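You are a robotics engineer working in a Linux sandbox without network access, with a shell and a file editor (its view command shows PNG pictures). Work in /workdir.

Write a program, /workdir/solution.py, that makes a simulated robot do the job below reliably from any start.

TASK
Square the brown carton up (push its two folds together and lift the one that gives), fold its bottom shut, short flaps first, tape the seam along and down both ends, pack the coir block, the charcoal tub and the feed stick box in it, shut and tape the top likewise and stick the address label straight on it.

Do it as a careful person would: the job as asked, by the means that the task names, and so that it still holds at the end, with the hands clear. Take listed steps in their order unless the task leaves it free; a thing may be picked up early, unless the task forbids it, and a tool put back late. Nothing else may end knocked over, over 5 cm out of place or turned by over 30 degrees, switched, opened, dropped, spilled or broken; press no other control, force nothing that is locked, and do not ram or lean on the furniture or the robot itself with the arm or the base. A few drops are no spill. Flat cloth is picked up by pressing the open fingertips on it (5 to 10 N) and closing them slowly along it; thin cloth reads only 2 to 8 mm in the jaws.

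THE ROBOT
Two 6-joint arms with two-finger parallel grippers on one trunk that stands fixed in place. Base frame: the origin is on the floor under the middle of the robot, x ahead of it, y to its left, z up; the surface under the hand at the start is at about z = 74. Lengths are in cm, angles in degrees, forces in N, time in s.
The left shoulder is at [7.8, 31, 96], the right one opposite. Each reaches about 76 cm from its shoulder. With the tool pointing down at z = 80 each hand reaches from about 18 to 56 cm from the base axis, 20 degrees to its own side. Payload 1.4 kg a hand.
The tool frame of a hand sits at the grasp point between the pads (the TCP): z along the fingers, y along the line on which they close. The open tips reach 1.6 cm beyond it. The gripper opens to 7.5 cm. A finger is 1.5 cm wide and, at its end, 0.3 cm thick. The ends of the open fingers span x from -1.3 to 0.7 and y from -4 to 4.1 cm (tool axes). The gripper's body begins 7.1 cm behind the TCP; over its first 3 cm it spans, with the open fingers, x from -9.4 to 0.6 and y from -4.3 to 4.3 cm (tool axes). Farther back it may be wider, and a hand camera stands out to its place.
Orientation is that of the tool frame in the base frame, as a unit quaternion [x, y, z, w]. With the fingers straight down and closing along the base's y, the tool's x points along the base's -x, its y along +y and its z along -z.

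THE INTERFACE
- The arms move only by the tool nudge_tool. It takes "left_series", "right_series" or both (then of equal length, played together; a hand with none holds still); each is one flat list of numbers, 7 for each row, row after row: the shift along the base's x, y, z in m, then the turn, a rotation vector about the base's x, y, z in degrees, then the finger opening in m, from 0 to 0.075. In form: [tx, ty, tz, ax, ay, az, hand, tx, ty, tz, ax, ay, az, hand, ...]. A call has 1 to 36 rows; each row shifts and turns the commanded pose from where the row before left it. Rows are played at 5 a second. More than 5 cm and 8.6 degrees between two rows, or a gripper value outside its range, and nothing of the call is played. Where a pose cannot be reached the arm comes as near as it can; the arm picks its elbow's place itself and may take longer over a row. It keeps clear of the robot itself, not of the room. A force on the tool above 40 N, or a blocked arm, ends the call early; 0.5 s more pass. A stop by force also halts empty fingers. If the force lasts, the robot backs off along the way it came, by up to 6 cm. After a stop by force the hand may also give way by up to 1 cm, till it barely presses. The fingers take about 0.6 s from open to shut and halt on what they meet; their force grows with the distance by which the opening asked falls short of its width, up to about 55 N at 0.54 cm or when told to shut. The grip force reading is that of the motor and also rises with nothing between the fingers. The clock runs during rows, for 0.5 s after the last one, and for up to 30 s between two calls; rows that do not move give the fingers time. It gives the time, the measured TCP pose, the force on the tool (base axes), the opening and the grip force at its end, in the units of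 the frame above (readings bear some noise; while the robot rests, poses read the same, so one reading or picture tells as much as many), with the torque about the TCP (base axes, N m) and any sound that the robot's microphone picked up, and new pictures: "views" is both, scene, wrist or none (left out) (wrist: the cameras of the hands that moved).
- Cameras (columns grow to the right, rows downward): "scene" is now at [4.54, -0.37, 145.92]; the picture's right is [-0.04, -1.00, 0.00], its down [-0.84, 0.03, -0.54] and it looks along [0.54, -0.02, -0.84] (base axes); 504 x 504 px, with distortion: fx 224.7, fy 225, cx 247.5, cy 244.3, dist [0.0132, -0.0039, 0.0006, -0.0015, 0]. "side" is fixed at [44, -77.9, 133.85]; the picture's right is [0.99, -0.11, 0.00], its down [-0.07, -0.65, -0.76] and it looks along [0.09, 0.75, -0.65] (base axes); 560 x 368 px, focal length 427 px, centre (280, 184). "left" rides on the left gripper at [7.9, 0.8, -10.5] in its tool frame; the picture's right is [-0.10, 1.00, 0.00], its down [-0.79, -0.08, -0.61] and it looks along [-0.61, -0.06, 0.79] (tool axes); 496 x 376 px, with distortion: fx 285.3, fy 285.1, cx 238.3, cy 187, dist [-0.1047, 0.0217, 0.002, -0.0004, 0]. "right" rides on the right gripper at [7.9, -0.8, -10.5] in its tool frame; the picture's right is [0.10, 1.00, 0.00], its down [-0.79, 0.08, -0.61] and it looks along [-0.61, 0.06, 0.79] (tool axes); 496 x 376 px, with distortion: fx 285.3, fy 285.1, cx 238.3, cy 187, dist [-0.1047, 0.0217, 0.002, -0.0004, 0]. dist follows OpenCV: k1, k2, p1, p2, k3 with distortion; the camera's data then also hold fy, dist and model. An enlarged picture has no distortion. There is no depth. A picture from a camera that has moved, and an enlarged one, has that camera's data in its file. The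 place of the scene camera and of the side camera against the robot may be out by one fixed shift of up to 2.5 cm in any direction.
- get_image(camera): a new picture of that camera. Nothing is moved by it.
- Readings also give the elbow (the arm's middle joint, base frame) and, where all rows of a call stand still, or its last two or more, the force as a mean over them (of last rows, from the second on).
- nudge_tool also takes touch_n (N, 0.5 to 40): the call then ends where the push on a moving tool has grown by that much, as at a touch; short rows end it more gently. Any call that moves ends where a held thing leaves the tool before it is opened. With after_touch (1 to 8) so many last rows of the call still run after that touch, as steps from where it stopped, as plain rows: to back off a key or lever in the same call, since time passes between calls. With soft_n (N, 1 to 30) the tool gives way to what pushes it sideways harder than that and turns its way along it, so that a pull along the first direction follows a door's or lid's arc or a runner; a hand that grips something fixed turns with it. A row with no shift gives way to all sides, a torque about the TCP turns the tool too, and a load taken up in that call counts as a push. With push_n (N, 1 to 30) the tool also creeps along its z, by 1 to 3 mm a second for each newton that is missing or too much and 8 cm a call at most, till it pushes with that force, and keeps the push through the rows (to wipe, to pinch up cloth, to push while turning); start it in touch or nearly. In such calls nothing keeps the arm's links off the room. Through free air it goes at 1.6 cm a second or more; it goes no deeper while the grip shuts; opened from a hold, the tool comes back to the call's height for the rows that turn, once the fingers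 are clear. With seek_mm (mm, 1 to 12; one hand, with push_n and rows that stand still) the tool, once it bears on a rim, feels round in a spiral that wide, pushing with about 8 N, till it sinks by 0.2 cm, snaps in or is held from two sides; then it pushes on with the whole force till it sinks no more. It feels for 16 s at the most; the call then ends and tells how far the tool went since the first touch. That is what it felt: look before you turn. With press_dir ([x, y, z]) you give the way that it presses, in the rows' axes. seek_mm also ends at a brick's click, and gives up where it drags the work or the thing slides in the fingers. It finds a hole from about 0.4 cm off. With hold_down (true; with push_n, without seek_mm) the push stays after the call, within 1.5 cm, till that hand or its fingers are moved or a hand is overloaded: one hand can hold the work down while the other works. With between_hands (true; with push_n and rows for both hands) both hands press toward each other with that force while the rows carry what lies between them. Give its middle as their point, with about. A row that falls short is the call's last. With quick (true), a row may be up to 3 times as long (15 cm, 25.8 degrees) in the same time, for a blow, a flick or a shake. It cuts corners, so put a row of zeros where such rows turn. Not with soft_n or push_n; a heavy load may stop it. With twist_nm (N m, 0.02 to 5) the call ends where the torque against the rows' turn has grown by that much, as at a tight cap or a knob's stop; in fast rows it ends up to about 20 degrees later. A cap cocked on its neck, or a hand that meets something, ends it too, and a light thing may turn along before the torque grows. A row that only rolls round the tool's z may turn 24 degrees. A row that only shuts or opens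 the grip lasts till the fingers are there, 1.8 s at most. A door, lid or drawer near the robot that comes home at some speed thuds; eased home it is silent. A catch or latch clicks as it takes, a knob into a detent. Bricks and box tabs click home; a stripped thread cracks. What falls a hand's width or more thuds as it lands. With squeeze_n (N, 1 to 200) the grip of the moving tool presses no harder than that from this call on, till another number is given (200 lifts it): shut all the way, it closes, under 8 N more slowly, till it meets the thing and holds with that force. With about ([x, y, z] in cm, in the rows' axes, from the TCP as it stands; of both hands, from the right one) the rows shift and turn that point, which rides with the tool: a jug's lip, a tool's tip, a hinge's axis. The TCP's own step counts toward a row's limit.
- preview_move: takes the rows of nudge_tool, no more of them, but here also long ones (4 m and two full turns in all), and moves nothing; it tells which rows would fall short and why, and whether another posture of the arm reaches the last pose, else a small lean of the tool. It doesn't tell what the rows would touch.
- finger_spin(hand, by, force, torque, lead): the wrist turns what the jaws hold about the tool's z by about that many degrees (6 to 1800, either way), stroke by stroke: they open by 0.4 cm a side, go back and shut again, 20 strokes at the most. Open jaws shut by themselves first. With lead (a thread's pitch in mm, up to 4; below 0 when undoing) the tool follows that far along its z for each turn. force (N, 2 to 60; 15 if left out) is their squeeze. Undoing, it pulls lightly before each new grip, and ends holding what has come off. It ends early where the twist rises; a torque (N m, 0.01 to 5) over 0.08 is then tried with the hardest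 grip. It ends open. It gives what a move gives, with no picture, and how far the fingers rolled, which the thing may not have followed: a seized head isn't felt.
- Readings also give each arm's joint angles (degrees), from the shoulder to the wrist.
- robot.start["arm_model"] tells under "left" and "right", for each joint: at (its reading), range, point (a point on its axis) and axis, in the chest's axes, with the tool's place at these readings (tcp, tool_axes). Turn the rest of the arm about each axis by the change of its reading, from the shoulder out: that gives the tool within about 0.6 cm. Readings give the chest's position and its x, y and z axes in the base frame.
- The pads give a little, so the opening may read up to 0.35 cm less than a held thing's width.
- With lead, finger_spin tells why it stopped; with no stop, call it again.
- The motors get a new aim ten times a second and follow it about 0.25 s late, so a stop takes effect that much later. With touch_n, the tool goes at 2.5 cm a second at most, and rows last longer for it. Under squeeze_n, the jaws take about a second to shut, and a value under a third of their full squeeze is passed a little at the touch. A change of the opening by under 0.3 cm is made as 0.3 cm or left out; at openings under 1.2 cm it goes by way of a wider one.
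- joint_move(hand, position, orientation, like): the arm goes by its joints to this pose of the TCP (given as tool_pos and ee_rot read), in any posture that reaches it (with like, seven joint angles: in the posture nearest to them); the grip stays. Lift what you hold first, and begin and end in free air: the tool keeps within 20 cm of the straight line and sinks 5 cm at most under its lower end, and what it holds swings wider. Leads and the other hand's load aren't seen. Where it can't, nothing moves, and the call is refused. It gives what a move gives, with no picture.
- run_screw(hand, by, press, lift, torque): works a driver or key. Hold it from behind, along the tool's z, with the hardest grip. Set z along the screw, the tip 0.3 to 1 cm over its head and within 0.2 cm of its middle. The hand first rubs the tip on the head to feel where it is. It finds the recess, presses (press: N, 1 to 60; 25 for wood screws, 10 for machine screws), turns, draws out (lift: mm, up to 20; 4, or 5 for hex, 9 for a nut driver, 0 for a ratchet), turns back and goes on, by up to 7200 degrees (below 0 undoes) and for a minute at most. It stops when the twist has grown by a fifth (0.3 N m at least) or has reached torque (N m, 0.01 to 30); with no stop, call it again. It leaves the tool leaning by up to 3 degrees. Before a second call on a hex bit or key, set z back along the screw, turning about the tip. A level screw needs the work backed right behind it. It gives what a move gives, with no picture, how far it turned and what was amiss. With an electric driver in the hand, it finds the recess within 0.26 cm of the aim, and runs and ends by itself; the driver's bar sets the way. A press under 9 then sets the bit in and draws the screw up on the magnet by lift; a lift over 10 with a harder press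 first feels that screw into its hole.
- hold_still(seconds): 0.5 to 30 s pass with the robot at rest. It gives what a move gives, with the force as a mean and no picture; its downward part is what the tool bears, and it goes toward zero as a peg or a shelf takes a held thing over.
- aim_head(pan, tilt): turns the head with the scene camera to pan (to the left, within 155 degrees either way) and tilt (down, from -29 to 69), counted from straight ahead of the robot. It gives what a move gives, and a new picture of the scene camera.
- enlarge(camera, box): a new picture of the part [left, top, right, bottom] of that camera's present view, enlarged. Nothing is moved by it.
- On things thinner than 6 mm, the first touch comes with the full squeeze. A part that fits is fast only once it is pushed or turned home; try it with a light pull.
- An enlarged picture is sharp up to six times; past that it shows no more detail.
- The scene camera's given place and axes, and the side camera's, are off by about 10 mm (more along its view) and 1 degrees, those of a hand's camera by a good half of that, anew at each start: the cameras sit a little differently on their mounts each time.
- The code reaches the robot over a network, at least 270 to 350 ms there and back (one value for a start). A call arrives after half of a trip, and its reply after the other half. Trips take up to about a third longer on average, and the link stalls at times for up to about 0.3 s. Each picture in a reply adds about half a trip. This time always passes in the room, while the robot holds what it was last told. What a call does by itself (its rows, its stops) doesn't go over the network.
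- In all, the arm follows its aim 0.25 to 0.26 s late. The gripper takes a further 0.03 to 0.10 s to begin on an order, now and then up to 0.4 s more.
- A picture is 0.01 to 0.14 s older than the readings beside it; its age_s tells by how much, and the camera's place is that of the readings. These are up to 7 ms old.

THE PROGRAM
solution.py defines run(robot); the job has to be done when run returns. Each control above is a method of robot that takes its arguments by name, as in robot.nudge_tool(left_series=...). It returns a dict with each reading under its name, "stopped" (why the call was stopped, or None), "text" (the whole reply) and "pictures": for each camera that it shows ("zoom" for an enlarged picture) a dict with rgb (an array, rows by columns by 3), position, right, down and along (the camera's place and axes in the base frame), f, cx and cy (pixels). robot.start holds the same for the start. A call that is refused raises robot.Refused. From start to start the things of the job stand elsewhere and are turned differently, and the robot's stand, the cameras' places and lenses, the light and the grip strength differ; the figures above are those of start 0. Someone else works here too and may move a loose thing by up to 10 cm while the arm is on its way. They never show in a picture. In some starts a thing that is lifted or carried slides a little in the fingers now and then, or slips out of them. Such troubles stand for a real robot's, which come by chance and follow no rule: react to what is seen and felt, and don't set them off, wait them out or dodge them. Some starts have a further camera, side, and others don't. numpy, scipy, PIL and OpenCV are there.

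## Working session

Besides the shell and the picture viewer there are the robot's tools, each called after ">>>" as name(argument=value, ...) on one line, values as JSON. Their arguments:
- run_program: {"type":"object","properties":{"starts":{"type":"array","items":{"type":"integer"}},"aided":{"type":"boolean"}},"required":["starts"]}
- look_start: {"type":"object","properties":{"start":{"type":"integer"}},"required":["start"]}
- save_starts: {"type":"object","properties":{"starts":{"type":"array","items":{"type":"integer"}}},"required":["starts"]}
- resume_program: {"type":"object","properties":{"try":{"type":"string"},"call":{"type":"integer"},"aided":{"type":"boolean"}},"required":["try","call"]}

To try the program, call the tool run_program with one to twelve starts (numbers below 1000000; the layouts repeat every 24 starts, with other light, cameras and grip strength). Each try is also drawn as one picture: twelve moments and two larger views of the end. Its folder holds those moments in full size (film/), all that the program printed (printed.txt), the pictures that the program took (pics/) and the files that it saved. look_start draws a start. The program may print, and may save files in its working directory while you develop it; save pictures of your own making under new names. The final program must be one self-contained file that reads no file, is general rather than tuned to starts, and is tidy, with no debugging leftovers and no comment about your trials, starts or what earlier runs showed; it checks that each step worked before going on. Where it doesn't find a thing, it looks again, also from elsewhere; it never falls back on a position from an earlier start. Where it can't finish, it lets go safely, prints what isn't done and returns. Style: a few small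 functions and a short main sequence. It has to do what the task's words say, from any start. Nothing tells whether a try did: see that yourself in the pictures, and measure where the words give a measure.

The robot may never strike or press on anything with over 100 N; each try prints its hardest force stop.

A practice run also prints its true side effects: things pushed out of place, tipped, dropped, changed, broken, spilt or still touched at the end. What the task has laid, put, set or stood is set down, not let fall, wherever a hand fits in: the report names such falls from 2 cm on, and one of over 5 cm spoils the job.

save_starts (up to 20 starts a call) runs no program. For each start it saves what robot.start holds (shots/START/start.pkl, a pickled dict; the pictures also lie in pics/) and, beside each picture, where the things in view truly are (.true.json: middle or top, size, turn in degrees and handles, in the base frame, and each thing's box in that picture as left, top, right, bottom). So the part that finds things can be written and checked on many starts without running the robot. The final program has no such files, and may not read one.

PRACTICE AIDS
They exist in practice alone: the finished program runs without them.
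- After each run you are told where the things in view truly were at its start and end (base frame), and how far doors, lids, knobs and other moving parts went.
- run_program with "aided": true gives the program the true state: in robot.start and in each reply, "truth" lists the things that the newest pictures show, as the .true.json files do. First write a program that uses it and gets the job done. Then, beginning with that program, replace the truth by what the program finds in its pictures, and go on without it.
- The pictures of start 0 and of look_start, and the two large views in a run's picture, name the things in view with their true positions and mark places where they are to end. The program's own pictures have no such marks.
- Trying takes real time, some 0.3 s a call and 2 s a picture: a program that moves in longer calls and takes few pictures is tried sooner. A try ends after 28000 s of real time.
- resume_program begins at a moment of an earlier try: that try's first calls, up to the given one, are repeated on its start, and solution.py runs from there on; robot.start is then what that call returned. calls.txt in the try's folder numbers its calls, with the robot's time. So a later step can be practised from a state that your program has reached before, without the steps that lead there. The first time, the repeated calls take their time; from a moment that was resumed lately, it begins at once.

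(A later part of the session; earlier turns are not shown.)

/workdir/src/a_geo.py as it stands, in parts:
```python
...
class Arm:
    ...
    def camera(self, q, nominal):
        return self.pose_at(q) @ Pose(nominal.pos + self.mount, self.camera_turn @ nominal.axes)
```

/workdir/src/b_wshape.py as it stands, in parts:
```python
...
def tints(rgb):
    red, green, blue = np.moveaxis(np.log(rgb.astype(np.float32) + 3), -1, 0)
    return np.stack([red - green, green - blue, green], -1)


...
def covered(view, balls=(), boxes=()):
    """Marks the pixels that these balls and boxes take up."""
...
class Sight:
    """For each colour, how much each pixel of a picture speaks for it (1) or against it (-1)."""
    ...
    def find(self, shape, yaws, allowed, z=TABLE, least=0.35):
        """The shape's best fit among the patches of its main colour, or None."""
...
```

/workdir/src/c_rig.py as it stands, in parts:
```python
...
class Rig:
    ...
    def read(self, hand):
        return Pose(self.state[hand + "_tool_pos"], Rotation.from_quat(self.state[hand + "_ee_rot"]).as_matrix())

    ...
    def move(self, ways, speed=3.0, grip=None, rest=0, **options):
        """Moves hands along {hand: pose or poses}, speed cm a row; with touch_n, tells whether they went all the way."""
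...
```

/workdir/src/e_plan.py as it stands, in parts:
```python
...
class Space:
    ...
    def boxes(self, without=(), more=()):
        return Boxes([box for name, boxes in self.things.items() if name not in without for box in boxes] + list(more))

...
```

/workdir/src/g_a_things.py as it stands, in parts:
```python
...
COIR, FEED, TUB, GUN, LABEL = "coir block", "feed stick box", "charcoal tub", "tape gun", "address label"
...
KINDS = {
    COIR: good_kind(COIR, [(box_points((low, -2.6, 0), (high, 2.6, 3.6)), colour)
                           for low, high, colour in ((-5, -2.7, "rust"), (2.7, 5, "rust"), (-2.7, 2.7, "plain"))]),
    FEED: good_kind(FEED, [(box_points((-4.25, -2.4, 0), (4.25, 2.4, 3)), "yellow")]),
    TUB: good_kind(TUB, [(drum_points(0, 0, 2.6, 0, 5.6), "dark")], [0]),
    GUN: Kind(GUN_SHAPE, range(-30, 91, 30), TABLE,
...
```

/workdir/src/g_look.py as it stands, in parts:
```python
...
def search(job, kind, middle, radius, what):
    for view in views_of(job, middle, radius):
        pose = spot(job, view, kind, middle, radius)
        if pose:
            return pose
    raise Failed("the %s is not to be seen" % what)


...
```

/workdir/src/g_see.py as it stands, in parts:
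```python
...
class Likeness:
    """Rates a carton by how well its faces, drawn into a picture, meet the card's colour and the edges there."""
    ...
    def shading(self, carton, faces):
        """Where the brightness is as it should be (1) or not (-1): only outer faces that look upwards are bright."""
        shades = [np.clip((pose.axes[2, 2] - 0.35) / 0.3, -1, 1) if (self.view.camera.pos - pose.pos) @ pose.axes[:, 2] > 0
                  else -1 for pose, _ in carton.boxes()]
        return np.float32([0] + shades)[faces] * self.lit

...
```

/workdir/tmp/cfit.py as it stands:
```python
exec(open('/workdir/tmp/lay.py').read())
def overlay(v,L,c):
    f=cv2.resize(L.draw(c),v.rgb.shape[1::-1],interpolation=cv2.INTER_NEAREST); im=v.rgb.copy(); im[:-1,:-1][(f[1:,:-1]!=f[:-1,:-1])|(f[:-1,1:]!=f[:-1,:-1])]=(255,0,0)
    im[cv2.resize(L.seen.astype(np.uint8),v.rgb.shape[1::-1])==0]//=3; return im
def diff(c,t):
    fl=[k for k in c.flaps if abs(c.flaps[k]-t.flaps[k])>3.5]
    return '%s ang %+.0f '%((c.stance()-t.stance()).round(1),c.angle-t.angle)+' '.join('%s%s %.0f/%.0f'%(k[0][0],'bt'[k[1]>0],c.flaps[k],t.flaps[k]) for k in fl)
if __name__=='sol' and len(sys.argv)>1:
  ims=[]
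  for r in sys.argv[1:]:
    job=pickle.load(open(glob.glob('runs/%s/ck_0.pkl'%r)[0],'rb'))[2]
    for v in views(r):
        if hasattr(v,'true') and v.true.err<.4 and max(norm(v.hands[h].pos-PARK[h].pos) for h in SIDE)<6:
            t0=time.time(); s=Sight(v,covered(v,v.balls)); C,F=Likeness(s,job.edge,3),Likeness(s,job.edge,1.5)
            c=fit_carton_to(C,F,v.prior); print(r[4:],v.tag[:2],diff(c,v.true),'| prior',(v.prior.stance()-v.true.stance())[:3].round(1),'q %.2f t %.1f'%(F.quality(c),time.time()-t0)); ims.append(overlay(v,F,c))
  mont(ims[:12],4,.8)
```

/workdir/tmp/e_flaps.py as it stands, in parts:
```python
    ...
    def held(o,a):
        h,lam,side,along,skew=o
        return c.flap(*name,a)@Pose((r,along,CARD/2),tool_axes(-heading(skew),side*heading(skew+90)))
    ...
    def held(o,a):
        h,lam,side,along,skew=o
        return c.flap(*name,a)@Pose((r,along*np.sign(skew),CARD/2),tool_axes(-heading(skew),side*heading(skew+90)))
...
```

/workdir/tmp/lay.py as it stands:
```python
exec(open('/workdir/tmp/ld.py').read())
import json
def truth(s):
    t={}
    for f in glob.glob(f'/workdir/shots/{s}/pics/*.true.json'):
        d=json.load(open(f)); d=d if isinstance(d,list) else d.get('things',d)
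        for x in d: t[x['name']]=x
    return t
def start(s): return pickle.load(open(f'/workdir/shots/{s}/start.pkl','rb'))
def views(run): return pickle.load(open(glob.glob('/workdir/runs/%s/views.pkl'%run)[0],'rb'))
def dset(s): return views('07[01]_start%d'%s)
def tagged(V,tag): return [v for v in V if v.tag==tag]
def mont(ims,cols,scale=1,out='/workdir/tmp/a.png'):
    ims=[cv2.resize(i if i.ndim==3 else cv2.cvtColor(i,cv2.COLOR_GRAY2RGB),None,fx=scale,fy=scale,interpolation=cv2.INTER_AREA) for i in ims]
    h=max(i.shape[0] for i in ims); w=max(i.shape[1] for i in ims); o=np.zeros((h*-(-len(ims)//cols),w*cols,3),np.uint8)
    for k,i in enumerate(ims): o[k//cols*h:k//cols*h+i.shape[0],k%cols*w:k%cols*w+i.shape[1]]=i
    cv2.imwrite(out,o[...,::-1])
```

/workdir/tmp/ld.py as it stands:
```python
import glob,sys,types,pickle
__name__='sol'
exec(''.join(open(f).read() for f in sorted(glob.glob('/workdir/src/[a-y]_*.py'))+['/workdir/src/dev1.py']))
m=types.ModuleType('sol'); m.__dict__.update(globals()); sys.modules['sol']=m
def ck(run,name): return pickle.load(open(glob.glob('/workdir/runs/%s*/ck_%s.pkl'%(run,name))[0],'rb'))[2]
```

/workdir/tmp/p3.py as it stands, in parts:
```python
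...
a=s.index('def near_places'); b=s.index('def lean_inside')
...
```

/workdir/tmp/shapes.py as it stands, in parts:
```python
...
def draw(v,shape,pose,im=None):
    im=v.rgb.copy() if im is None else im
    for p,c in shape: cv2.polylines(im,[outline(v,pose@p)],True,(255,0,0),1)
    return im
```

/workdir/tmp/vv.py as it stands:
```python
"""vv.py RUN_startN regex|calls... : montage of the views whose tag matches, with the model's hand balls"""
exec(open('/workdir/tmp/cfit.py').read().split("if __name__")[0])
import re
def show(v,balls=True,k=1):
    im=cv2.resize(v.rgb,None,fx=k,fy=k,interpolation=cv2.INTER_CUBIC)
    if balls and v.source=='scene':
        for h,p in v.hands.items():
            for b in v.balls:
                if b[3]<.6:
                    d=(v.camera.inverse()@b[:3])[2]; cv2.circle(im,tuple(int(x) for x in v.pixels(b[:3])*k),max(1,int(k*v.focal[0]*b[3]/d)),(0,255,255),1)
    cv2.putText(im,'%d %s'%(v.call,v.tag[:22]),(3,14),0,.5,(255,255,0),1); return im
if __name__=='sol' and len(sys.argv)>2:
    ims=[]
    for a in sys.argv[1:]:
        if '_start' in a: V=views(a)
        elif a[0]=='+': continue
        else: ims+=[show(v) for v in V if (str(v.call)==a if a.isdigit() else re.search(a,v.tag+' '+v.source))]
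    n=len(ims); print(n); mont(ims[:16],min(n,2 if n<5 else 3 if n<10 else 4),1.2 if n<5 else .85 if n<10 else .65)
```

```bash
cd /workdir && python tmp/vv.py 082_start6 170 174 177 202 2>&1 | tail -1; grep -h "push a flap" runs/082_start*/trace.txt | cut -c1-110; grep -h "push_flaps:1718" runs/082_start*/trace.txt | cut -c1-250
```

```text
4
   > push a flap in (array([ 0.4, -0.5, -0.8]), array([-0.8,  0.2, -0.5])) room 1.7 0s
   > push a flap in (array([ 0.2,  0.6, -0.8]), array([-0.8,  0.5,  0.2])) room 1.1 1s
   > push a flap in (array([ 0. , -0.9, -0.5]), array([ 0.6,  0.4, -0.7])) room 1.4 1s
   > push a flap in (array([ 0.4,  0.8, -0.5]), array([-0.6, -0.2, -0.8])) room 1.8 0s
   > push a flap in (array([ 0.6, -0.5, -0.7]), array([-0.8, -0.2, -0.6])) room 1.8 0s
   > push a flap in (array([ 0.2,  0.6, -0.8]), array([-0.6,  0.7,  0.3])) room 0.7 1s
   > push a flap in (array([ 0.4, -0.8, -0.5]), array([-0.8, -0. , -0.6])) room 1.0 1s
   > push a flap in (array([ 0.4,  0.8, -0.5]), array([-0.6, -0.2, -0.8])) room 2.2 1s
   > push a flap in (array([ 0.6, -0.5, -0.7]), array([-0.7,  0.1, -0.7])) room 2.2 0s
   > push a flap in (array([ 0.2,  0.4, -0.9]), array([-1. ,  0. , -0.2])) room 0.9 1s
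   > push a flap in (array([ 0. , -0.9, -0.5]), array([ 0.6,  0.4, -0.7])) room 1.3 1s
   > push a flap in (array([ 0. ,  0.6, -0.8]), array([-0.8, -0.5, -0.3])) room 1.8 0s
   > push a flap in (array([ 0.4, -0.5, -0.8]), array([-0.8,  0.2, -0.5])) room 1.5 0s
   > push a flap in (array([ 0.2,  0.6, -0.8]), array([-0.8,  0.5,  0.2])) room 1.0 1s
   > push a flap in (array([ 0.4, -0.5, -0.8]), array([-0.8, -0.6, -0. ])) room 1.5 0s
   > push a flap in (array([ 0.2,  0.7, -0.7]), array([-0.9, -0.1, -0.4])) room 1.7 1s
   > push a flap in (array([ 0. , -0.6, -0.8]), array([ 0.3,  0.8, -0.6])) room 1.7 0s
   > push a flap in (array([ 0.2,  0.4, -0.9]), array([-1. ,  0. , -0.2])) room 0.9 1s
   > push a flap in (array([ 0.4, -0.5, -0.8]), array([-0.8, -0.6, -0. ])) room 1.6 0s
   > push a flap in (array([ 0. ,  0.6, -0.8]), array([-0.8, -0.5, -0.3])) room 1.9 0s
   > push a flap in (array([ 0.4, -0.5, -0.8]), array([-0.8,  0.2, -0.5])) room 1.9 0s
   > push a flap in (array([ 0.2,  0.7, -0.7]), array([-0.5, -0.5, -0.7])) room 1.4 1s
   > push a flap in (array([ 0.4, -0.5, -0.8]), array([-0.6, -0.8,  0.1])) room 1.4 0s
   > push a flap in (array([ 0.2,  0.7, -0.7]), array([-0.9, -0.1, -0.4])) room 1.6 1s
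   > push a flap in (array([ 0. , -0.6, -0.8]), array([ 0.3,  0.8, -0.6])) room 1.6 0s
   > push a flap in (array([ 0.2,  0.4, -0.9]), array([-0.9, -0.3, -0.3])) room 0.9 1s
   > push a flap in (array([ 0.4, -0.5, -0.8]), array([-0.8, -0.6, -0. ])) room 1.6 0s
   > push a flap in (array([ 0. ,  0.6, -0.8]), array([-0.8, -0.5, -0.3])) room 2.0 0s
   > push a flap in (array([ 0.4, -0.5, -0.8]), array([-0.8,  0.2, -0.5])) room 1.4 0s
   > push a flap in (array([ 0.2,  0.6, -0.8]), array([-0.6,  0.7,  0.3])) room 0.7 2s
   > push a flap in (array([ 0. , -0.9, -0.5]), array([ 0.6,  0.4, -0.7])) room 1.4 1s
   > push a flap in (array([ 0.4,  0.8, -0.5]), array([-0.8,  0. , -0.6])) room 1.1 1s
   > push a flap in (array([ 0.2, -0.6, -0.8]), array([ 0.1,  0.8, -0.6])) room 1.6 0s
   > push a flap in (array([ 0.2,  0.4, -0.9]), array([-0.9, -0.3, -0.3])) room 0.7 2s
   > push a flap in (array([ 0.4, -0.6, -0.7]), array([-0.9, -0.2, -0.4])) room 1.5 1s
   > push a flap in (array([ 0. ,  0.6, -0.8]), array([-0.8, -0.5, -0.3])) room 1.5 0s
   > push a flap in (array([ 0.4, -0.5, -0.8]), array([-0.8,  0.2, -0.5])) room 1.5 0s
   > push a flap in (array([ 0.2,  0.6, -0.8]), array([-0.8,  0.5,  0.2])) room 1.1 1s
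   > push a flap in (array([ 0.4, -0.5, -0.8]), array([-0.8, -0.6, -0. ])) room 1.6 0s
   > push a flap in (array([ 0.4,  0.8, -0.5]), array([-0.8,  0. , -0.6])) room 1.6 1s
   > push a flap in (array([ 0. , -0.6, -0.8]), array([ 0.3,  0.8, -0.6])) room 1.8 0s
   > push a flap in (array([ 0. ,  0.6, -0.8]), array([-0.3, -0.8, -0.6])) room 1.2 1s
   > push a flap in (array([ 0.4, -0.5, -0.8]), array([-0.8,  0.2, -0.5])) room 1.6 0s
   > push a flap in (array([ 0.2,  0.6, -0.8]), array([-0.6,  0.7,  0.3])) room 0.2 1s
   > push a flap in (array([ 0.4, -0.5, -0.8]), array([-0.8,  0.2, -0.5])) room 1.5 0s
   > push a flap in (array([ 0.2,  0.6, -0.8]), array([-0.8,  0.5,  0.2])) room 0.5 1s
   > push a flap in (array([ 0.4, -0.5, -0.8]), array([-0.8,  0.2, -0.5])) room 1.6 0s
   > push a flap in (array([ 0.2,  0.6, -0.8]), array([-0.6,  0.7,  0.3])) room 0.6 1s
   > push a flap in (array([ 0.4, -0.5, -0.8]), array([-0.8,  0.2, -0.5])) room 1.6 0s
   > push a flap in (array([ 0.2,  0.6, -0.8]), array([-0.8,  0.5,  0.2])) room 0.8 1s
   > push a flap in (array([ 0.6, -0.5, -0.7]), array([-0.7,  0.1, -0.7])) room 1.9 0s
   > push a flap in (array([ 0.4,  0.8, -0.5]), array([-0.6, -0.2, -0.8])) room -0.2 1s
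   > push a flap in (array([ 0.4, -0.8, -0.5]), array([-0.9, -0.4, -0.1])) room 0.8 1s
   > push a flap in (array([ 0.4,  0.8, -0.5]), array([-0.8,  0. , -0.6])) room 1.4 1s
   > push a flap in (array([ 0.6, -0.5, -0.7]), array([-0.7,  0.1, -0.7])) room 2.3 0s
   > push a flap in (array([ 0.2,  0.4, -0.9]), array([-1. ,  0. , -0.2])) room 0.3 1s
   > push a flap in (array([ 0.4, -0.8, -0.5]), array([-0.8, -0. , -0.6])) room 0.9 1s
   > push a flap in (array([ 0.2,  0.7, -0.7]), array([-0.7, -0.3, -0.6])) room 1.6 1s
  #128 t431 push_flaps:1718 move. L tip[ 39.3 -18.5  90.6] lag[ 0.4 -0.5  0.6] F[ 1. -2.  3.] w0.00 R tip[ 44.8 -26.7  90.5] lag[-0.1  0.3  0.6] F[-0. -0.  4.] w0.00
  #181 t642 push_flaps:1718 move. L tip[ 44.  -20.6  91.6] lag[ 1.3 -2.1  3.9] F[-0.  4. 14.] w0.00 R tip[ 40.5 -24.6  91.9] lag[0.9 0.9 1.9] F[-0. -4. 14.] w0.00
  #126 t434 push_flaps:1718 move. L tip[ 38.9 -19.3  91.2] lag[ 0.4 -0.9  1.3] F[ 1. -2.  3.] w0.00 R tip[ 44.5 -27.   90.6] lag[0.2 0.4 0.6] F[-0.  1.  4.] w0.00
  #177 t641 push_flaps:1718 move. L tip[ 44.  -21.1  91.6] lag[ 1.6 -1.9  4.2] F[-0.  3. 12.] w0.00 R tip[ 40.1 -25.4  92. ] lag[0.8 0.9 1.9] F[ 0. -5. 15.] w0.00
  #346 t1147 push_flaps:1718 move. L tip[ 41.1 -18.8  83.5] lag[ 0.7 -0.8  1.1] F[ 0. -0.  4.] w0.00 R tip[ 45.5 -27.6  82.8] lag[0.5 0.  0.3] F[-1. -1.  3.] w0.00
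  #407 t1368 push_flaps:1718 move. L tip[ 44.3 -21.   84.1] lag[ 1.2 -2.1  3.9] F[-3.  4. 13.] w0.00 R tip[ 41.2 -26.1  84.4] lag[0.  0.6 1.2] F[ 2. -4. 18.] w0.00
  #140 t460 push_flaps:1718 move. L tip[ 37.6 -17.3  90.7] lag[ 0.5 -0.7  0.7] F[-0.  0.  3.] w0.00 R tip[ 43.7 -25.1  90.4] lag[0.1 0.2 0.5] F[-1.  0.  4.] w0.00
  #193 t669 push_flaps:1718 move. L tip[ 41.6 -18.5  91.4] lag[ 1.1 -2.   2.8] F[-1.  1. 14.] w0.00 R tip[ 38.5 -23.1  91.7] lag[0.5 0.9 1.5] F[ 2. -3. 14.] w0.00
  #388 t1237 push_flaps:1718 move. L tip[ 39.9 -16.8  83.1] lag[ 0.6 -0.6  0.6] F[ 0. -1.  3.] w0.00 R tip[ 44.4 -26.1  82.8] lag[ 0.5 -0.2  0.3] F[ 1. -2.  5.] w0.00
  #448 t1463 push_flaps:1718 move. L tip[ 42.4 -18.6  84. ] lag[ 1.2 -2.2  2.8] F[ 0.  2. 15.] w0.00 R tip[ 40.  -24.2  84.3] lag[0.2 0.7 1.1] F[ 4. -4. 17.] w0.00
  #127 t433 push_flaps:1718 move. L tip[ 39.1 -15.9  90.5] lag[ 0.4 -0.6  0.6] F[ 1. -1.  3.] w0.00 R tip[ 45.  -23.6  90.2] lag[0.  0.6 0.3] F[0. 0. 3.] w0.00
  #180 t648 push_flaps:1718 move. L tip[ 44.5 -17.5  91.5] lag[ 1.6 -1.9  3.2] F[-1.  5. 17.] w0.00 R tip[ 40.7 -21.5  91.8] lag[0.4 1.3 1.6] F[ 0. -4. 16.] w0.00
  #380 t1230 push_flaps:1718 move. L tip[ 41.1 -16.3  83. ] lag[ 0.3 -0.7  0.5] F[-1.  0.  3.] w0.00 R tip[ 45.9 -24.9  82.6] lag[0.3 0.3 0.1] F[0. 1. 3.] w0.00
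  #437 t1440 push_flaps:1718 move. L tip[ 45.1 -17.2  84. ] lag[ 1.6 -2.1  2.9] F[-1.  5. 17.] w0.00 R tip[ 41.7 -22.5  84.4] lag[-0.3  1.   1.2] F[ 3. -7. 21.] w0.00
  #125 t436 push_flaps:1718 move. L tip[ 39.3 -21.4  90.4] lag[ 0.6 -0.8  0.5] F[ 2. -4.  3.] w0.00 R tip[ 44.9 -29.4  90.7] lag[0.3 0.2 0.8] F[1. 1. 5.] w0.00
  #178 t658 push_flaps:1718 move. L tip[ 43.6 -23.9  91.6] lag[ 1.3 -2.2  4. ] F[-0.  2. 13.] w0.00 R tip[ 40.4 -28.2  91.8] lag[0.7 0.9 1.8] F[ 1. -3. 12.] w0.00
  #428 t1480 push_flaps:1718 move. L tip[ 39.9 -21.7  83.3] lag[ 0.3 -0.3  0.8] F[0. 0. 4.] w0.00 R tip[ 44.9 -31.3  82.7] lag[ 0.5 -0.4  0.2] F[-1. -0.  4.] w0.00
  #483 t1714 push_flaps:1718 move. L tip[ 44.1 -24.2  83.9] lag[ 1.2 -2.6  3.5] F[-3.  6. 13.] w0.00 R tip[ 41.6 -29.4  84.3] lag[-0.1  0.7  1. ] F[ 2. -4. 17.] w0.00
  #142 t490 push_flaps:1718 move. L tip[ 38.7 -16.   90.7] lag[ 0.6 -0.5  0.8] F[ 0. -1.  4.] w0.00 R tip[ 44.7 -24.   90.6] lag[0.1 0.2 0.7] F[ 1. -0.  4.] w0.00
  #195 t698 push_flaps:1718 move. L tip[ 43.1 -17.6  91.5] lag[ 1.3 -1.9  2.9] F[-2.  5. 14.] w0.00 R tip[ 39.7 -21.9  91.9] lag[0.8 0.8 1.9] F[-2. -4. 14.] w0.00
  #393 t1280 push_flaps:1718 move. L tip[ 41.5 -15.9  83.2] lag[ 0.5 -0.5  0.7] F[ 1. -0.  4.] w0.00 R tip[ 45.  -24.9  82.8] lag[-0.1  0.3  0.3] F[-1.  0.  3.] w0.00
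  #175 t556 push_flaps:1718 move. L tip[ 40.8 -16.1  92.1] lag[2.1 0.9 2.2] F[-0. 13. 22.] w0.00 R tip[ 46.6 -25.2  92.9] lag[1.1 0.2 3. ] F[  1. -16.  34.] w0.00
  #203 t660 push_flaps:1718 move. L tip[ 39.6 -16.1  90.2] lag[0. 0. 0.] F[ 3. -2. -0.] w0.00 R tip[ 45.7 -23.5  93.9] lag[0. 0. 0.] F[-1. -0.  6.] w0.00
  !! #203 push_flaps:1718 move. ['stopped in row 18 (right hand): the force on the tool passed its limit at 42 N (the readings are from after the stop); the commanded pose is now the measured one']
  #234 t762 push_flaps:1718 move. L tip[ 39.7 -16.5  90.1] lag[ 0.1 -0.1  0.1] F[ 2. -2.  1.] w0.00 R tip[ 45.4 -24.9  92.4] lag[0.1 0.5 2.5] F[  2. -10.  36.] w0.00
  #255 t830 push_flaps:1718 move. L tip[ 40.2 -14.9  90.2] lag[ 0.3 -0.1  0.3] F[0. 0. 2.] w0.00 R tip[ 45.7 -23.7  90.3] lag[0.  0.  0.3] F[ 0. -2.  8.] w0.00
  #139 t480 push_flaps:1718 move. L tip[ 42.7 -21.7  90.9] lag[ 0.6 -0.7  1. ] F[1. 1. 4.] w0.00 R tip[ 49.  -29.2  91.1] lag[0.4 0.4 1.2] F[0. 1. 9.] w0.00
  #193 t699 push_flaps:1718 move. L tip[ 47.4 -24.7  91.5] lag[ 1.1 -2.   4.6] F[-2.  7. 12.] w0.00 R tip[ 44.1 -29.1  91.8] lag[0.6 0.8 1.9] F[-2. -3. 12.] w0.00
  #398 t1311 push_flaps:1718 move. L tip[ 45.6 -20.4  83.8] lag[ 0.6 -0.7  1.3] F[ 1. -0.  3.] w0.00 R tip[ 50.2 -29.9  82.7] lag[ 1.  -0.4  0.2] F[-2. -2.  4.] w0.00
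  #459 t1540 push_flaps:1718 move. L tip[ 48.8 -22.7  84.2] lag[ 1.3 -2.2  4.3] F[-3.  5. 14.] w0.00 R tip[ 46.  -27.8  84.4] lag[0.7 0.9 1.5] F[ 0. -2. 13.] w0.00
```

View /workdir/tmp/a.png

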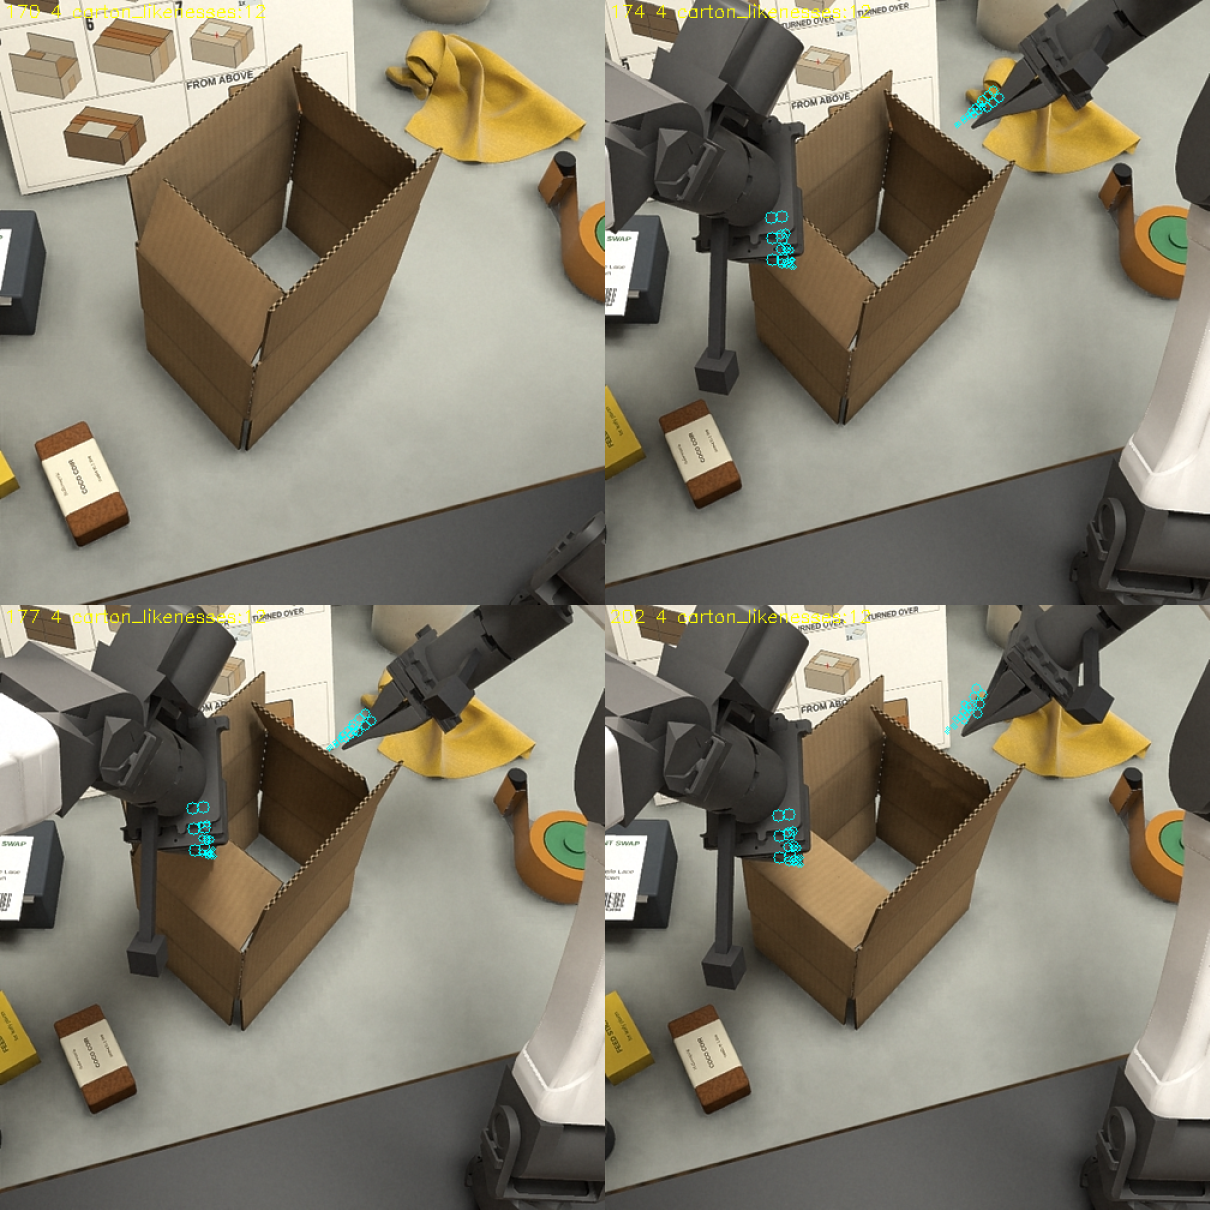

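```bash
cd /workdir && python - <<'E'
import glob,re
for f in sorted(glob.glob('runs/0[678]*/trace.txt')):
    L=open(f).read().split('\n')
    for i,l in enumerate(L):
        if 'push_flaps' in l and ' move. L' in l and 'lb=' in l and re.search(r'lb=(\d+)',l) and int(re.search(r'lb=(\d+)',l).group(1))>60 and 'tip' in l:
            pre=next((L[j] for j in range(i-1,0,-1) if ' ang ' in L[j] and '||' in L[j]),'')
            if 'trav' not in pre: continue
            F=re.findall(r'F\[ *(-?\d+)\. +(-?\d+)\. +(-?\d+)\.',l)
            if float(re.search(r'L tip\[ *\S+ +\S+ +([\d.]+)',l).group(1))>88 and int(re.search(r'lb=(\d+)',pre).group(1) if 'lb=' in pre else 0)<60: print(f[5:16],'before',re.search(r'ang (\d+)',pre).group(1),'Fz',F[0][2],F[1][2],l[l.find('ang '):])
E
grep -h "ang" runs/082_start*/log.txt | grep -A0 "saw C\[.* 0\. \] ang 8" | cut -c1-80; grep -h "bend_square" runs/082_start[016]/trace.txt | cut -c1-30,130-250 | tail -14
```

```text
  #76 t265 bend_square:1487 tr
  #77 t268 bend_square:1488 tr
  #79 t272 bend_square:1490 mo  -0.  -0.2] F[ 3. -3. -2.] w3.00
  #80 t278 bend_square:1493 mo 0.1 -0.5 -0.2] F[ 4. -2.  0.] w3.00
  #81 t284 bend_square:1494 mo2 -0.3 -0. ] F[-1. -0. -1.] w0.00
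  #82 t288 bend_square:1496 mo
  #83 t293 bend_square:1497 mo
  #122 t391 bend_square:1487 t
  #123 t395 bend_square:1488 t
  #125 t399 bend_square:1490 m-0.  -0.1] F[ 4. -2. -0.] w2.99
  #126 t405 bend_square:1493 m.  -0.5 -0.3] F[ 2. -3.  0.] w3.01
  #127 t410 bend_square:1494 m.   0.1  0. ] F[-0. -0. -2.] w0.00
  #128 t415 bend_square:1496 m
  #129 t420 bend_square:1497 m
```

```bash
cd /workdir && cat tmp/tr.sh; grep -h -A1 "push_flaps:[0-9]* move" runs/0[67]*/trace.txt runs/082*/trace.txt | grep -c .; for f in runs/0[678]*/trace.txt; do awk -v f=${f:5:11} '/push_flaps:[0-9]* trav/{t=1} /push_flaps:[0-9]* move/ && t{t=0; a=$0; getline b; print f, a, b}' $f; done | grep -E "lb=(1[01][0-9]|[5-9][0-9])" | grep -vE "bb=[5-9][0-9]|lt=" | sed -E 's/#.*move. L tip\[[^]]*\] lag\[[^]]*\]//; s/w0.00 R tip\[[^]]*\] lag\[[^]]*\]//; s/w0.00 +\|\| C\[[^]]*\]//' | cut -c1-120 | tr -s ' ' | tail -50; W=250 tmp/tr.sh 082_start6 125 133 | grep -o "ang.*"
```

```text
#!/bin/bash
# tr.sh RUN_startN firstcall lastcall
awk -v a=$2 -v b=$3 '/^  #/{n=substr($1,2)+0} n>=a&&n<=b' /workdir/runs/$1/trace.txt | sed 's/roll -\?0 z -\?0.0 //; s/  */ /g; s/\[ /[/g' | awk '/^ C\[/{printf " ||%s",$0;next}{printf "\n%s",$0}' | cut -c1-${W:-235}; echo
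274
074_start10 F[ 1. -0. 3.] F[1. 1. 4.] w0.00 C[ 42.7 -24.5 32.6 89.9] roll 0 z -0.1 ang 88 bb=-6 fb=-3 lb
074_start11 F[ 0. -1. 4.] F[-0. -0. 4.] w0.00 C[ 41.8 -24.5 28.2 90. ] roll -0 z -0.1 ang 87 bb=-6 fb=-
074_start12 F[ 1. -1. 3.] F[-0. 1. 4.] w0.00 C[ 42.5 -20.4 33. 90. ] roll -0 z -0.1 ang 87 bb=-5 fb=-
074_start13 F[ 2. -1. 4.] F[ 0. -1. 4.] w0.00 C[ 42. -20.7 29.8 90. ] roll 0 z -0.1 ang 87 bb=-7 lb=10
074_start14 F[-1. 1. 4.] F[1. 0. 5.] w0.00 C[ 42.4 -21. 32. 90. ] roll 0 z -0.1 ang 87 bb=-7 fb=-4 lb
074_start15 F[ 1. -1. 4.] F[-0. 1. 4.] w0.00 C[ 42.8 -20.1 35.9 90.1] roll -0 z -0.1 ang 87 bb=-7 lb=1
074_start9/ F[-0. -2. 4.] F[0. 0. 4.] w0.00 C[ 41.8 -20.7 30.5 90.1] roll -0 z -0.1 ang 87 bb=-6 lb=101 
082_start0/ F[ 1. -2. 3.] F[-0. -0. 4.] w0.00 C[ 42.5 -22.4 28.2 90.1] roll 0 z -0.1 ang 87 bb=-7 lb=10
082_start1/ F[ 1. -2. 3.] F[-0. 1. 4.] w0.00 C[ 41.7 -22.9 28.6 90.1] roll -0 z -0.1 ang 87 bb=-7 fb=-
082_start2/ F[-0. 0. 3.] F[-1. 0. 4.] w0.00 C[ 41. -20.7 29.7 90.1] roll -0 z -0.1 ang 87 bb=-6 lb=9
082_start3/ F[ 1. -1. 3.] F[0. 0. 3.] w0.00 C[ 42.1 -19.8 26.9 90. ] roll 0 z -0.1 ang 87 bb=-6 lb=101 r
082_start4/ F[ 2. -4. 3.] F[1. 1. 5.] w0.00 C[ 41.9 -25.2 28.7 90. ] roll -0 z -0.1 ang 87 bb=-7 fb=-2 l
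082_start5/ F[ 0. -1. 4.] F[ 1. -0. 4.] w0.00 C[ 41.9 -20.1 28.9 89.9] roll 0 z -0.1 ang 87 bb=-7 lb=10
082_start6/ F[-0. 13. 22.] F[ 1. -16. 34.] w0.00 C[ 44.7 -19.2 32.9 90. ] roll 0 z -0.4 ang 83 bb=-6 fb
082_start6/ F[ 3. -2. -0.] F[-1. -0. 6.] w0.00 C[ 43.5 -17.4 33.6 89.8] roll 0 z -0.1 ang 87 bb=-6 fb=-9
082_start6/ F[0. 0. 2.] F[ 0. -2. 8.] w0.00 C[ 43.5 -17.9 30.4 89.7] roll 0 z -0.1 ang 87 bb=-6 fb=-10 l
082_start7/ F[1. 1. 4.] F[0. 1. 9.] w0.00 C[ 45.7 -25.8 31.1 90. ] roll -0 z -0.1 ang 87 bb=-4 fb=-3 lb=9
ang 29 
ang 101 
ang 108 
ang 135 
ang 85 
ang 85 
ang 85 
ang 85 q0.86 err [-0.1 -0.9 -0.8 -0. ] ang -0 
```

```bash
cd /workdir && sed -n 1,118p src/dev1.py | cut -c1-220 | sed -n 60,118p; sed -n 1,120p src/b_wshape.py | grep -v "^$" | sed -n 1,75p
```

```text
_best=Space.best
def _fmt(o): return ' '.join(str((x[:,2].round(1),x[:,0].round(1)) if getattr(x,'shape',0)==(3,3) else _fmt(x) if isinstance(x,tuple) else round(float(x),2) if isinstance(x,(float,np.floating)) else x) for x in (o if isi
def _best2(options,rooms,what,*a,**k):
    options=list(options); t0=time.process_time()
    try:
        o=_best(options,rooms,what,*a,**k)
        log('   >',what,_fmt(o),'room %.1f'%min(rooms(o)),'%.0fs'%(time.process_time()-t0)); return o
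    except Failed:
        R=sorted([(-min(r),i,r) for i in range(0,len(options),1+len(options)//400) for r in [list(rooms(options[i]))]])
        for _,i,r in R[:2]: log('   no',what,_fmt(options[i]),np.array(r))
        if not R: log('   no options',what)
        raise
Space.best=staticmethod(_best2)
_v=Rig._view
def _v2(s,camera,reply,name):
    v=_v(s,camera,reply,name); v.truth=tdict(reply); v.tag=TAG[0]+' '+caller(); v.call=s.robot.n; job=JOB[0]
    v.prior=getattr(job,'carton',None); v.places=dict(job.places); v.held=dict(job.held); v.hands={h:s.pose(h) for h in SIDE}
    v.balls=np.vstack([job.space.balls(h,s.pose(h)) for h in SIDE]); VIEWS.append(v); return v
Rig._view=_v2
def sidezoom(rig,centre,half):
    r=rig.robot
    if 'side' not in r.start['pictures']: return {}
    v=View(r.start['pictures']['side']); p=v.pixels(centre); k=half*v.focal[0]/norm(centre-v.camera.pos); kx=k*560/368
    return tdict(r.enlarge(camera='side',box=[float(max(0,p[0]-kx)),float(max(0,p[1]-k)),float(min(560,p[0]+kx)),float(min(368,p[1]+k))]))
_put=Job.put
def _put2(job,n,pose):
    _put(job,n,pose); t=VIEWS[-1].truth if VIEWS else {}; who=caller(())
    if TN[n] in t and who.split(':')[0] in('locate','confirm','look_round'):
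        T=thing_truth(n,t); log('    %s %s %s err %s %.0f'%(who,n[:6],pose,(pose.pos-T.pos)[:2].round(1),wrap(bearing(pose.axes[:,0])-bearing(T.axes[:,0]),180)*(n!=TUB)))
Job.put=_put2
_la=look_again
def look_again(job,view,kind,before):
    p=_la(job,view,kind,before)
    if p is None or kind is FLAT: log('    again',before,p)
    return p
def true_carton(job,v):
    t=dict(v.truth)
    if t and len([n for n in t if n.startswith('brown carton')])<7: t.update(sidezoom(job.rig,job.carton.middle(),20))
    v.true=fit_carton(t,job.carton); return v.true
def cdiff(c,t):
    if t.err>1: return 'no truth'
    fl=[k for k in c.flaps if k in t.obs and abs(c.flaps[k]-t.flaps[k])>3]
    return 'err %s ang %+.0f '%((c.stance()-t.stance()).round(1),c.angle-t.angle)+' '.join('%s%s %.0f/%.0f'%(k[0][0],'bt'[k[1]>0],c.flaps[k],t.flaps[k]) for k in fl)
_cl=carton_likenesses; _LK=[]
def carton_likenesses(job,radius):
    _LK.append(_cl(job,radius)); return _LK[-1]
_see=see_carton
def see_carton(job,shut=None):
    _LK.clear()
    try: _see(job,shut)
    finally:
        if _LK:
            f=_LK[-1][1]; f.view.fit=job.carton
            log('    saw',cstr(job.carton),'q%.2f'%f.quality(job.carton),'SEARCHED'*(len(_LK)>3),cdiff(job.carton,true_carton(job,f.view)))
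_cc=confirm_carton
def confirm_carton(job):
    try: _cc(job)
    except Failed:
        c=_LK[-1][0]; c.view.true=fit_carton(c.view.truth,job.carton); log('    confirm failed',cdiff(job.carton,c.view.true)); raise
# ---------------------------------------------------------------- finding things by colour and shape
# Red over green, green over blue and brightness, as logarithms, against the table's grey.
COLOURS = {"plain": [(0, 0, 0), (0, 0, -0.25)], "card": [(0.2, 0.28, -0.1), (0.22, 0.31, -0.7)],
           "rust": [(0.44, 0.44, -0.75), (0.39, 0.72, -0.3)], "yellow": [(0.15, 0.9, 0.05)],
           "green": [(-0.42, 0.26, -0.6)], "dark": [(-0.02, -0.05, -0.8)]}
def tints(rgb):
    red, green, blue = np.moveaxis(np.log(rgb.astype(np.float32) + 3), -1, 0)
    return np.stack([red - green, green - blue, green], -1)
def grey_tint(rgb):
    """The tint of the picture's bright, colourless parts."""
    pixels = rgb[::4, ::4].reshape(-1, 3)
    pixels = pixels[(pixels.max(1) < 250) & (pixels.max(1) > 0.6 * np.percentile(pixels.max(1), 90))]
    tint = tints(pixels if len(pixels) else rgb[0])
    strength = abs(tint[:, :2]).sum(1)
    return np.median(tint[strength <= np.percentile(strength, 40)], 0)
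def box_points(low, high):
    return np.array(list(product(*zip(low, high))), float)
def drum_points(x, y, radius, low, high):
    return np.array([vec(x, y, z) + radius * heading(a) for a in range(0, 360, 20) for z in (low, high)])
def outline(view, points):
    return cv2.convexHull(np.round(view.pixels(points)).astype(np.int32))
def covered(view, balls=(), boxes=()):
    """Marks the pixels that these balls and boxes take up."""
    mask = np.zeros(view.rgb.shape[:2], np.uint8)
    for ball in balls:
        depth = (view.camera.inverse() @ ball[:3])[2]
        if depth > ball[3] + 1.5:
            middle = tuple(int(value) for value in view.pixels(ball[:3]))
            cv2.circle(mask, middle, int(view.focal[0] * (1.15 * ball[3] + 0.4) / depth), 1, -1)
    for pose, half in boxes:
        cv2.fillConvexPoly(mask, outline(view, pose @ box_points(-half - 0.3, half + 0.3)), 1)
    return mask > 0
class Sight:
    """For each colour, how much each pixel of a picture speaks for it (1) or against it (-1)."""
    def __init__(self, view, hidden):
        self.view, self.seen = view, ~hidden
        tint = tints(cv2.GaussianBlur(view.rgb, (0, 0), 0.8)) - view.grey
        tint[..., 2] = tint[..., 2].clip(-0.85, 0.1)
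        apart = {name: np.min([np.linalg.norm((tint - shade) * (1, 0.7, 0.3), axis=2) for shade in shades], 0)
                 for name, shades in COLOURS.items()}
        self.evidence = {name: (np.min([apart[o] for o in apart if o != name], 0) - own).clip(-0.08, 0.08) / 0.08 * self.seen
                         for name, own in apart.items()}
    def paint(self, shape, pose):
        """The part of the picture that the shape takes up, and which of its parts lies at each pixel."""
        hulls = [outline(self.view, pose @ points) for points, _ in shape]
        corners = np.vstack(hulls)[:, 0]
        size = self.view.size.astype(int)
        low = np.clip(corners.min(0) - np.ptp(corners, axis=0) // 8, 0, size - 1)
        high = np.clip(corners.max(0) + np.ptp(corners, axis=0) // 8 + 1, low + 1, size)
        parts = np.zeros((high - low)[::-1], np.uint8)
        for number in np.argsort([-norm(pose @ points.mean(0) - self.view.camera.pos) for points, _ in shape]):
            cv2.fillConvexPoly(parts, hulls[number] - low.astype(np.int32), int(number) + 1)
        return np.s_[low[1]:high[1], low[0]:high[0]], parts
    def score(self, shape, pose):
        window, parts = self.paint(shape, pose)
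        return sum(self.evidence[colour][window][parts == number + 1].sum() for number, (_, colour) in enumerate(shape))
    def quality(self, shape, pose):
        """Near 1 if the shape is in plain view, filled with its colours, and its main colour ends at its outline."""
        window, parts = self.paint(shape, pose)
        shown = self.view.shows(self.view.pixels(pose @ np.vstack([points for points, _ in shape]))).mean()
        seen, area = self.seen[window], 1 + np.count_nonzero(parts) / max(shown, 0.1)
        rim = (cv2.dilate(parts, np.ones((1 + 2 * int(area ** 0.5 / 10),) * 2)) > 0) & (parts == 0) & seen
        spill = self.evidence[shape[0][1]][window][rim].clip(0).sum() / max(1, rim.sum())
        return 2 * self.score(shape, pose) / (np.count_nonzero(parts * seen) + area) - spill
    def refine(self, shape, place, step=1.0):
        """Climbs from (x, y, yaw, z) to where the shape fits best."""
        place, size = np.array(place, float), np.ptp(np.vstack([points for points, _ in shape]), axis=0).max()
        best = self.score(shape, level(*place))
        while step > 0.03:
            trials = [place + step * vec(x, y, 150 * turn / size, 0) for x, y, turn in (*np.eye(3), *-np.eye(3))]
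            scores = [self.score(shape, level(*trial)) for trial in trials]
            if max(scores) > best:
                place, best = trials[np.argmax(scores)], max(scores)
            else:
                step /= 2
```

```bash
cd /workdir && cat > tmp/q.py <<'E'
exec(open('/workdir/tmp/lay.py').read())
def parts(v,edge=19.5):
    b=[(v.places[n]@bx,h) for n in(COIR,GUN) if n in v.places and n not in[x[0] for x in v.held.values()] for bx,h in KINDS[n].boxes]
    L=Likeness(Sight(v,covered(v,v.balls,b)),edge,1.5); c=v.fit
    faces,band=L.draw(c),np.ones((2*int(L.per_cm)+1,)*2,np.uint8); ins=np.uint8(faces>0)
    share=lambda part,wrong:(wrong[part>0]>.3).sum()/(20+(part*L.seen).sum())
    return L,faces,(share(ins-cv2.erode(ins,band),-L.card),share(cv2.dilate(ins,band)-ins,L.card),share(ins,-L.shading(c,faces)))
if len(sys.argv)>2:
  ims=[]
  for v in views(sys.argv[1]):
    if hasattr(v,'fit') and str(v.call) in sys.argv[2:]:
        L,faces,p=parts(v); print(v.call,np.round(p,2),v.grey.round(2)); g=lambda a:np.uint8(np.clip(a*127+127,0,255))
        ed=cv2.morphologyEx(faces,cv2.MORPH_GRADIENT,np.ones((2,2)))>0
        def o(a): a=cv2.cvtColor(g(a),cv2.COLOR_GRAY2RGB); a[ed]=(255,0,0); return a
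        ims+=[cv2.resize(v.rgb,faces.shape[::-1]),o(L.card),o(L.shading(v.fit,faces))]
  mont(ims,3,1.1)
E
python tmp/q.py 082_start6 170 191 275
```

```text
170 [0.02 0.02 0.01] [0.   0.07 5.21]
191 [0.02 0.14 0.07] [0.   0.07 5.21]
275 [0.02 0.28 0.13] [0.   0.07 5.21]
```

View /workdir/tmp/a.png

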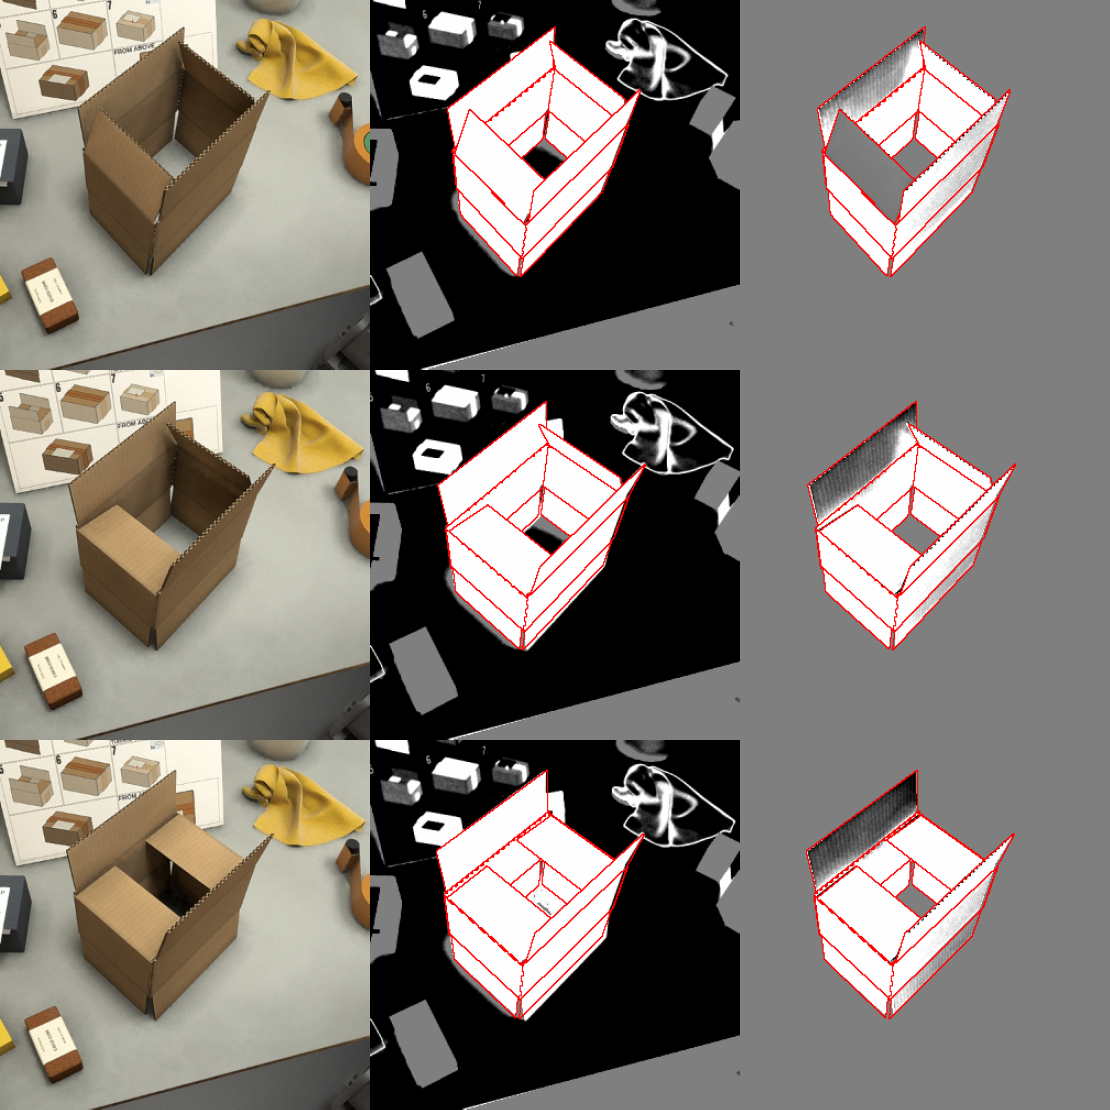

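```bash
cd /workdir && cat > tmp/q2.py <<'E'
import sys; sys.argv=sys.argv[:1]
exec(open('/workdir/tmp/q.py').read())
from scipy.ndimage import binary_fill_holes
for r in sorted(glob.glob('runs/082_start*'))+sorted(glob.glob('runs/074_start*')):
    R=[]
    for v in views(r[5:]):
        if hasattr(v,'fit') and getattr(v,'true',None) is not None:
            L,faces,p=parts(v); ins=np.uint8(binary_fill_holes(faces>0)); band=np.ones((2*int(L.per_cm)+1,)*2,np.uint8)
            share=lambda part,wrong,t=.3:(wrong[part>0]>t).sum()/(20+(part*L.seen).sum())
            o=cv2.dilate(ins,band)-ins
            R.append((1-sum(p),1-p[0]-p[2]-share(o,L.card),1-p[0]-p[2]-share(o,L.card,.7),*p,share(o,L.card,.7),v.call))
    R=np.array(R)
    if len(R): print(r[5:],len(R),'min q',R[:,:3].min(0).round(2),'max parts',R[:,3:7].max(0).round(2),'worst call',R[R[:,2].argmin(),-1])
E
python tmp/q2.py
```

```text
082_start0 24 min q [0.82 0.82 0.82] max parts [0.03 0.08 0.14 0.07] worst call 367.0
082_start1 27 min q [0.77 0.77 0.79] max parts [0.06 0.17 0.13 0.1 ] worst call 173.0
082_start2 27 min q [0.79 0.8  0.81] max parts [0.1  0.08 0.15 0.06] worst call 189.0
082_start3 29 min q [0.82 0.82 0.83] max parts [0.03 0.09 0.13 0.08] worst call 279.0
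082_start4 32 min q [0.78 0.79 0.8 ] max parts [0.15 0.12 0.13 0.1 ] worst call 585.0
082_start5 36 min q [0.78 0.78 0.8 ] max parts [0.14 0.09 0.13 0.06] worst call 191.0
082_start6 16 min q [0.57 0.64 0.65] max parts [0.03 0.28 0.13 0.21] worst call 275.0
082_start7 32 min q [0.82 0.82 0.83] max parts [0.04 0.07 0.12 0.05] worst call 188.0Traceback (most recent call last):
  File "/workdir/tmp/q2.py", line 6, in <module>
    for v in views(r[5:]):
             ~~~~~^^^^^^^
  File "<string>", line 10, in views
IndexError: list index out of range
```

```bash
cd /workdir && ls runs/*/views.pkl | tr '\n' ' ' | sed 's/runs\///g; s/\/views.pkl//g'; cat > tmp/q3.py <<'E'
import sys; sys.argv=sys.argv[:1]
exec(open('/workdir/tmp/q.py').read())
for r in sorted(glob.glob('runs/082_start*'))+sorted(glob.glob('runs/07[2-8]_start*')):
    if not glob.glob(r+'/views.pkl'): continue
    up,side=[],[]
    try: V=views(r[5:])
    except Exception as e: continue
    for v in V:
        if hasattr(v,'fit') and getattr(v,'true',None) is not None:
            L,faces,p=parts(v); b=cv2.resize(tints(v.rgb)[...,2],faces.shape[::-1],interpolation=cv2.INTER_AREA)-v.grey[2]
            for k,(pose,_) in enumerate(v.fit.boxes()):
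                m=(faces==k+1)&L.seen
                if m.sum()>800:
                    outer=(v.camera.pos-pose.pos)@pose.axes[:,2]>0; nz=pose.axes[2,2]*(1 if outer else -1)
                    (up if outer and nz>.65 else side if nz<.35 else []).append(np.median(b[m]))
    if up: print(r[5:],'up',np.percentile(up,[5,50,95]).round(2),'side',np.percentile(side,[50,90,100]).round(2))
E
python tmp/q3.py
```

```text
070_start0 070_start1 070_start10 070_start11 070_start2 070_start3 070_start4 070_start5 070_start6 070_start7 070_start8 070_start9 071_start12 071_start13 071_start14 071_start15 071_start16 071_start17 071_start18 071_start19 071_start20 071_start21 071_start22 071_start23 072_start0 072_start13 072_start4 072_start5 073_start1 073_start2 073_start6 075_start14 076_start11 077_start10 079_start10 080_start10 081_start10 082_start0 082_start1 082_start2 082_start3 082_start4 082_start5 082_start6 082_start7 083_start0 082_start0 up [-0.57 -0.15 -0.09] side [-0.93 -0.82 -0.57]
082_start1 up [-0.6  -0.22 -0.14] side [-0.92 -0.75 -0.57]
082_start2 up [-0.53 -0.16 -0.08] side [-0.93 -0.73 -0.54]
082_start3 up [-0.65 -0.2  -0.09] side [-0.92 -0.76 -0.48]
082_start4 up [-0.41 -0.11 -0.05] side [-0.91 -0.77 -0.48]
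082_start5 up [-0.35 -0.14 -0.1 ] side [-0.85 -0.72 -0.48]
082_start6 up [-0.27 -0.14 -0.08] side [-0.86 -0.55 -0.42]
082_start7 up [-0.61 -0.17 -0.11] side [-0.9  -0.65 -0.54]
073_start1 up [-0.36 -0.17 -0.11] side [-1.26 -1.26 -1.26]
073_start2 up [-0.27 -0.14 -0.07] side [-0.94 -0.09 -0.06]
```

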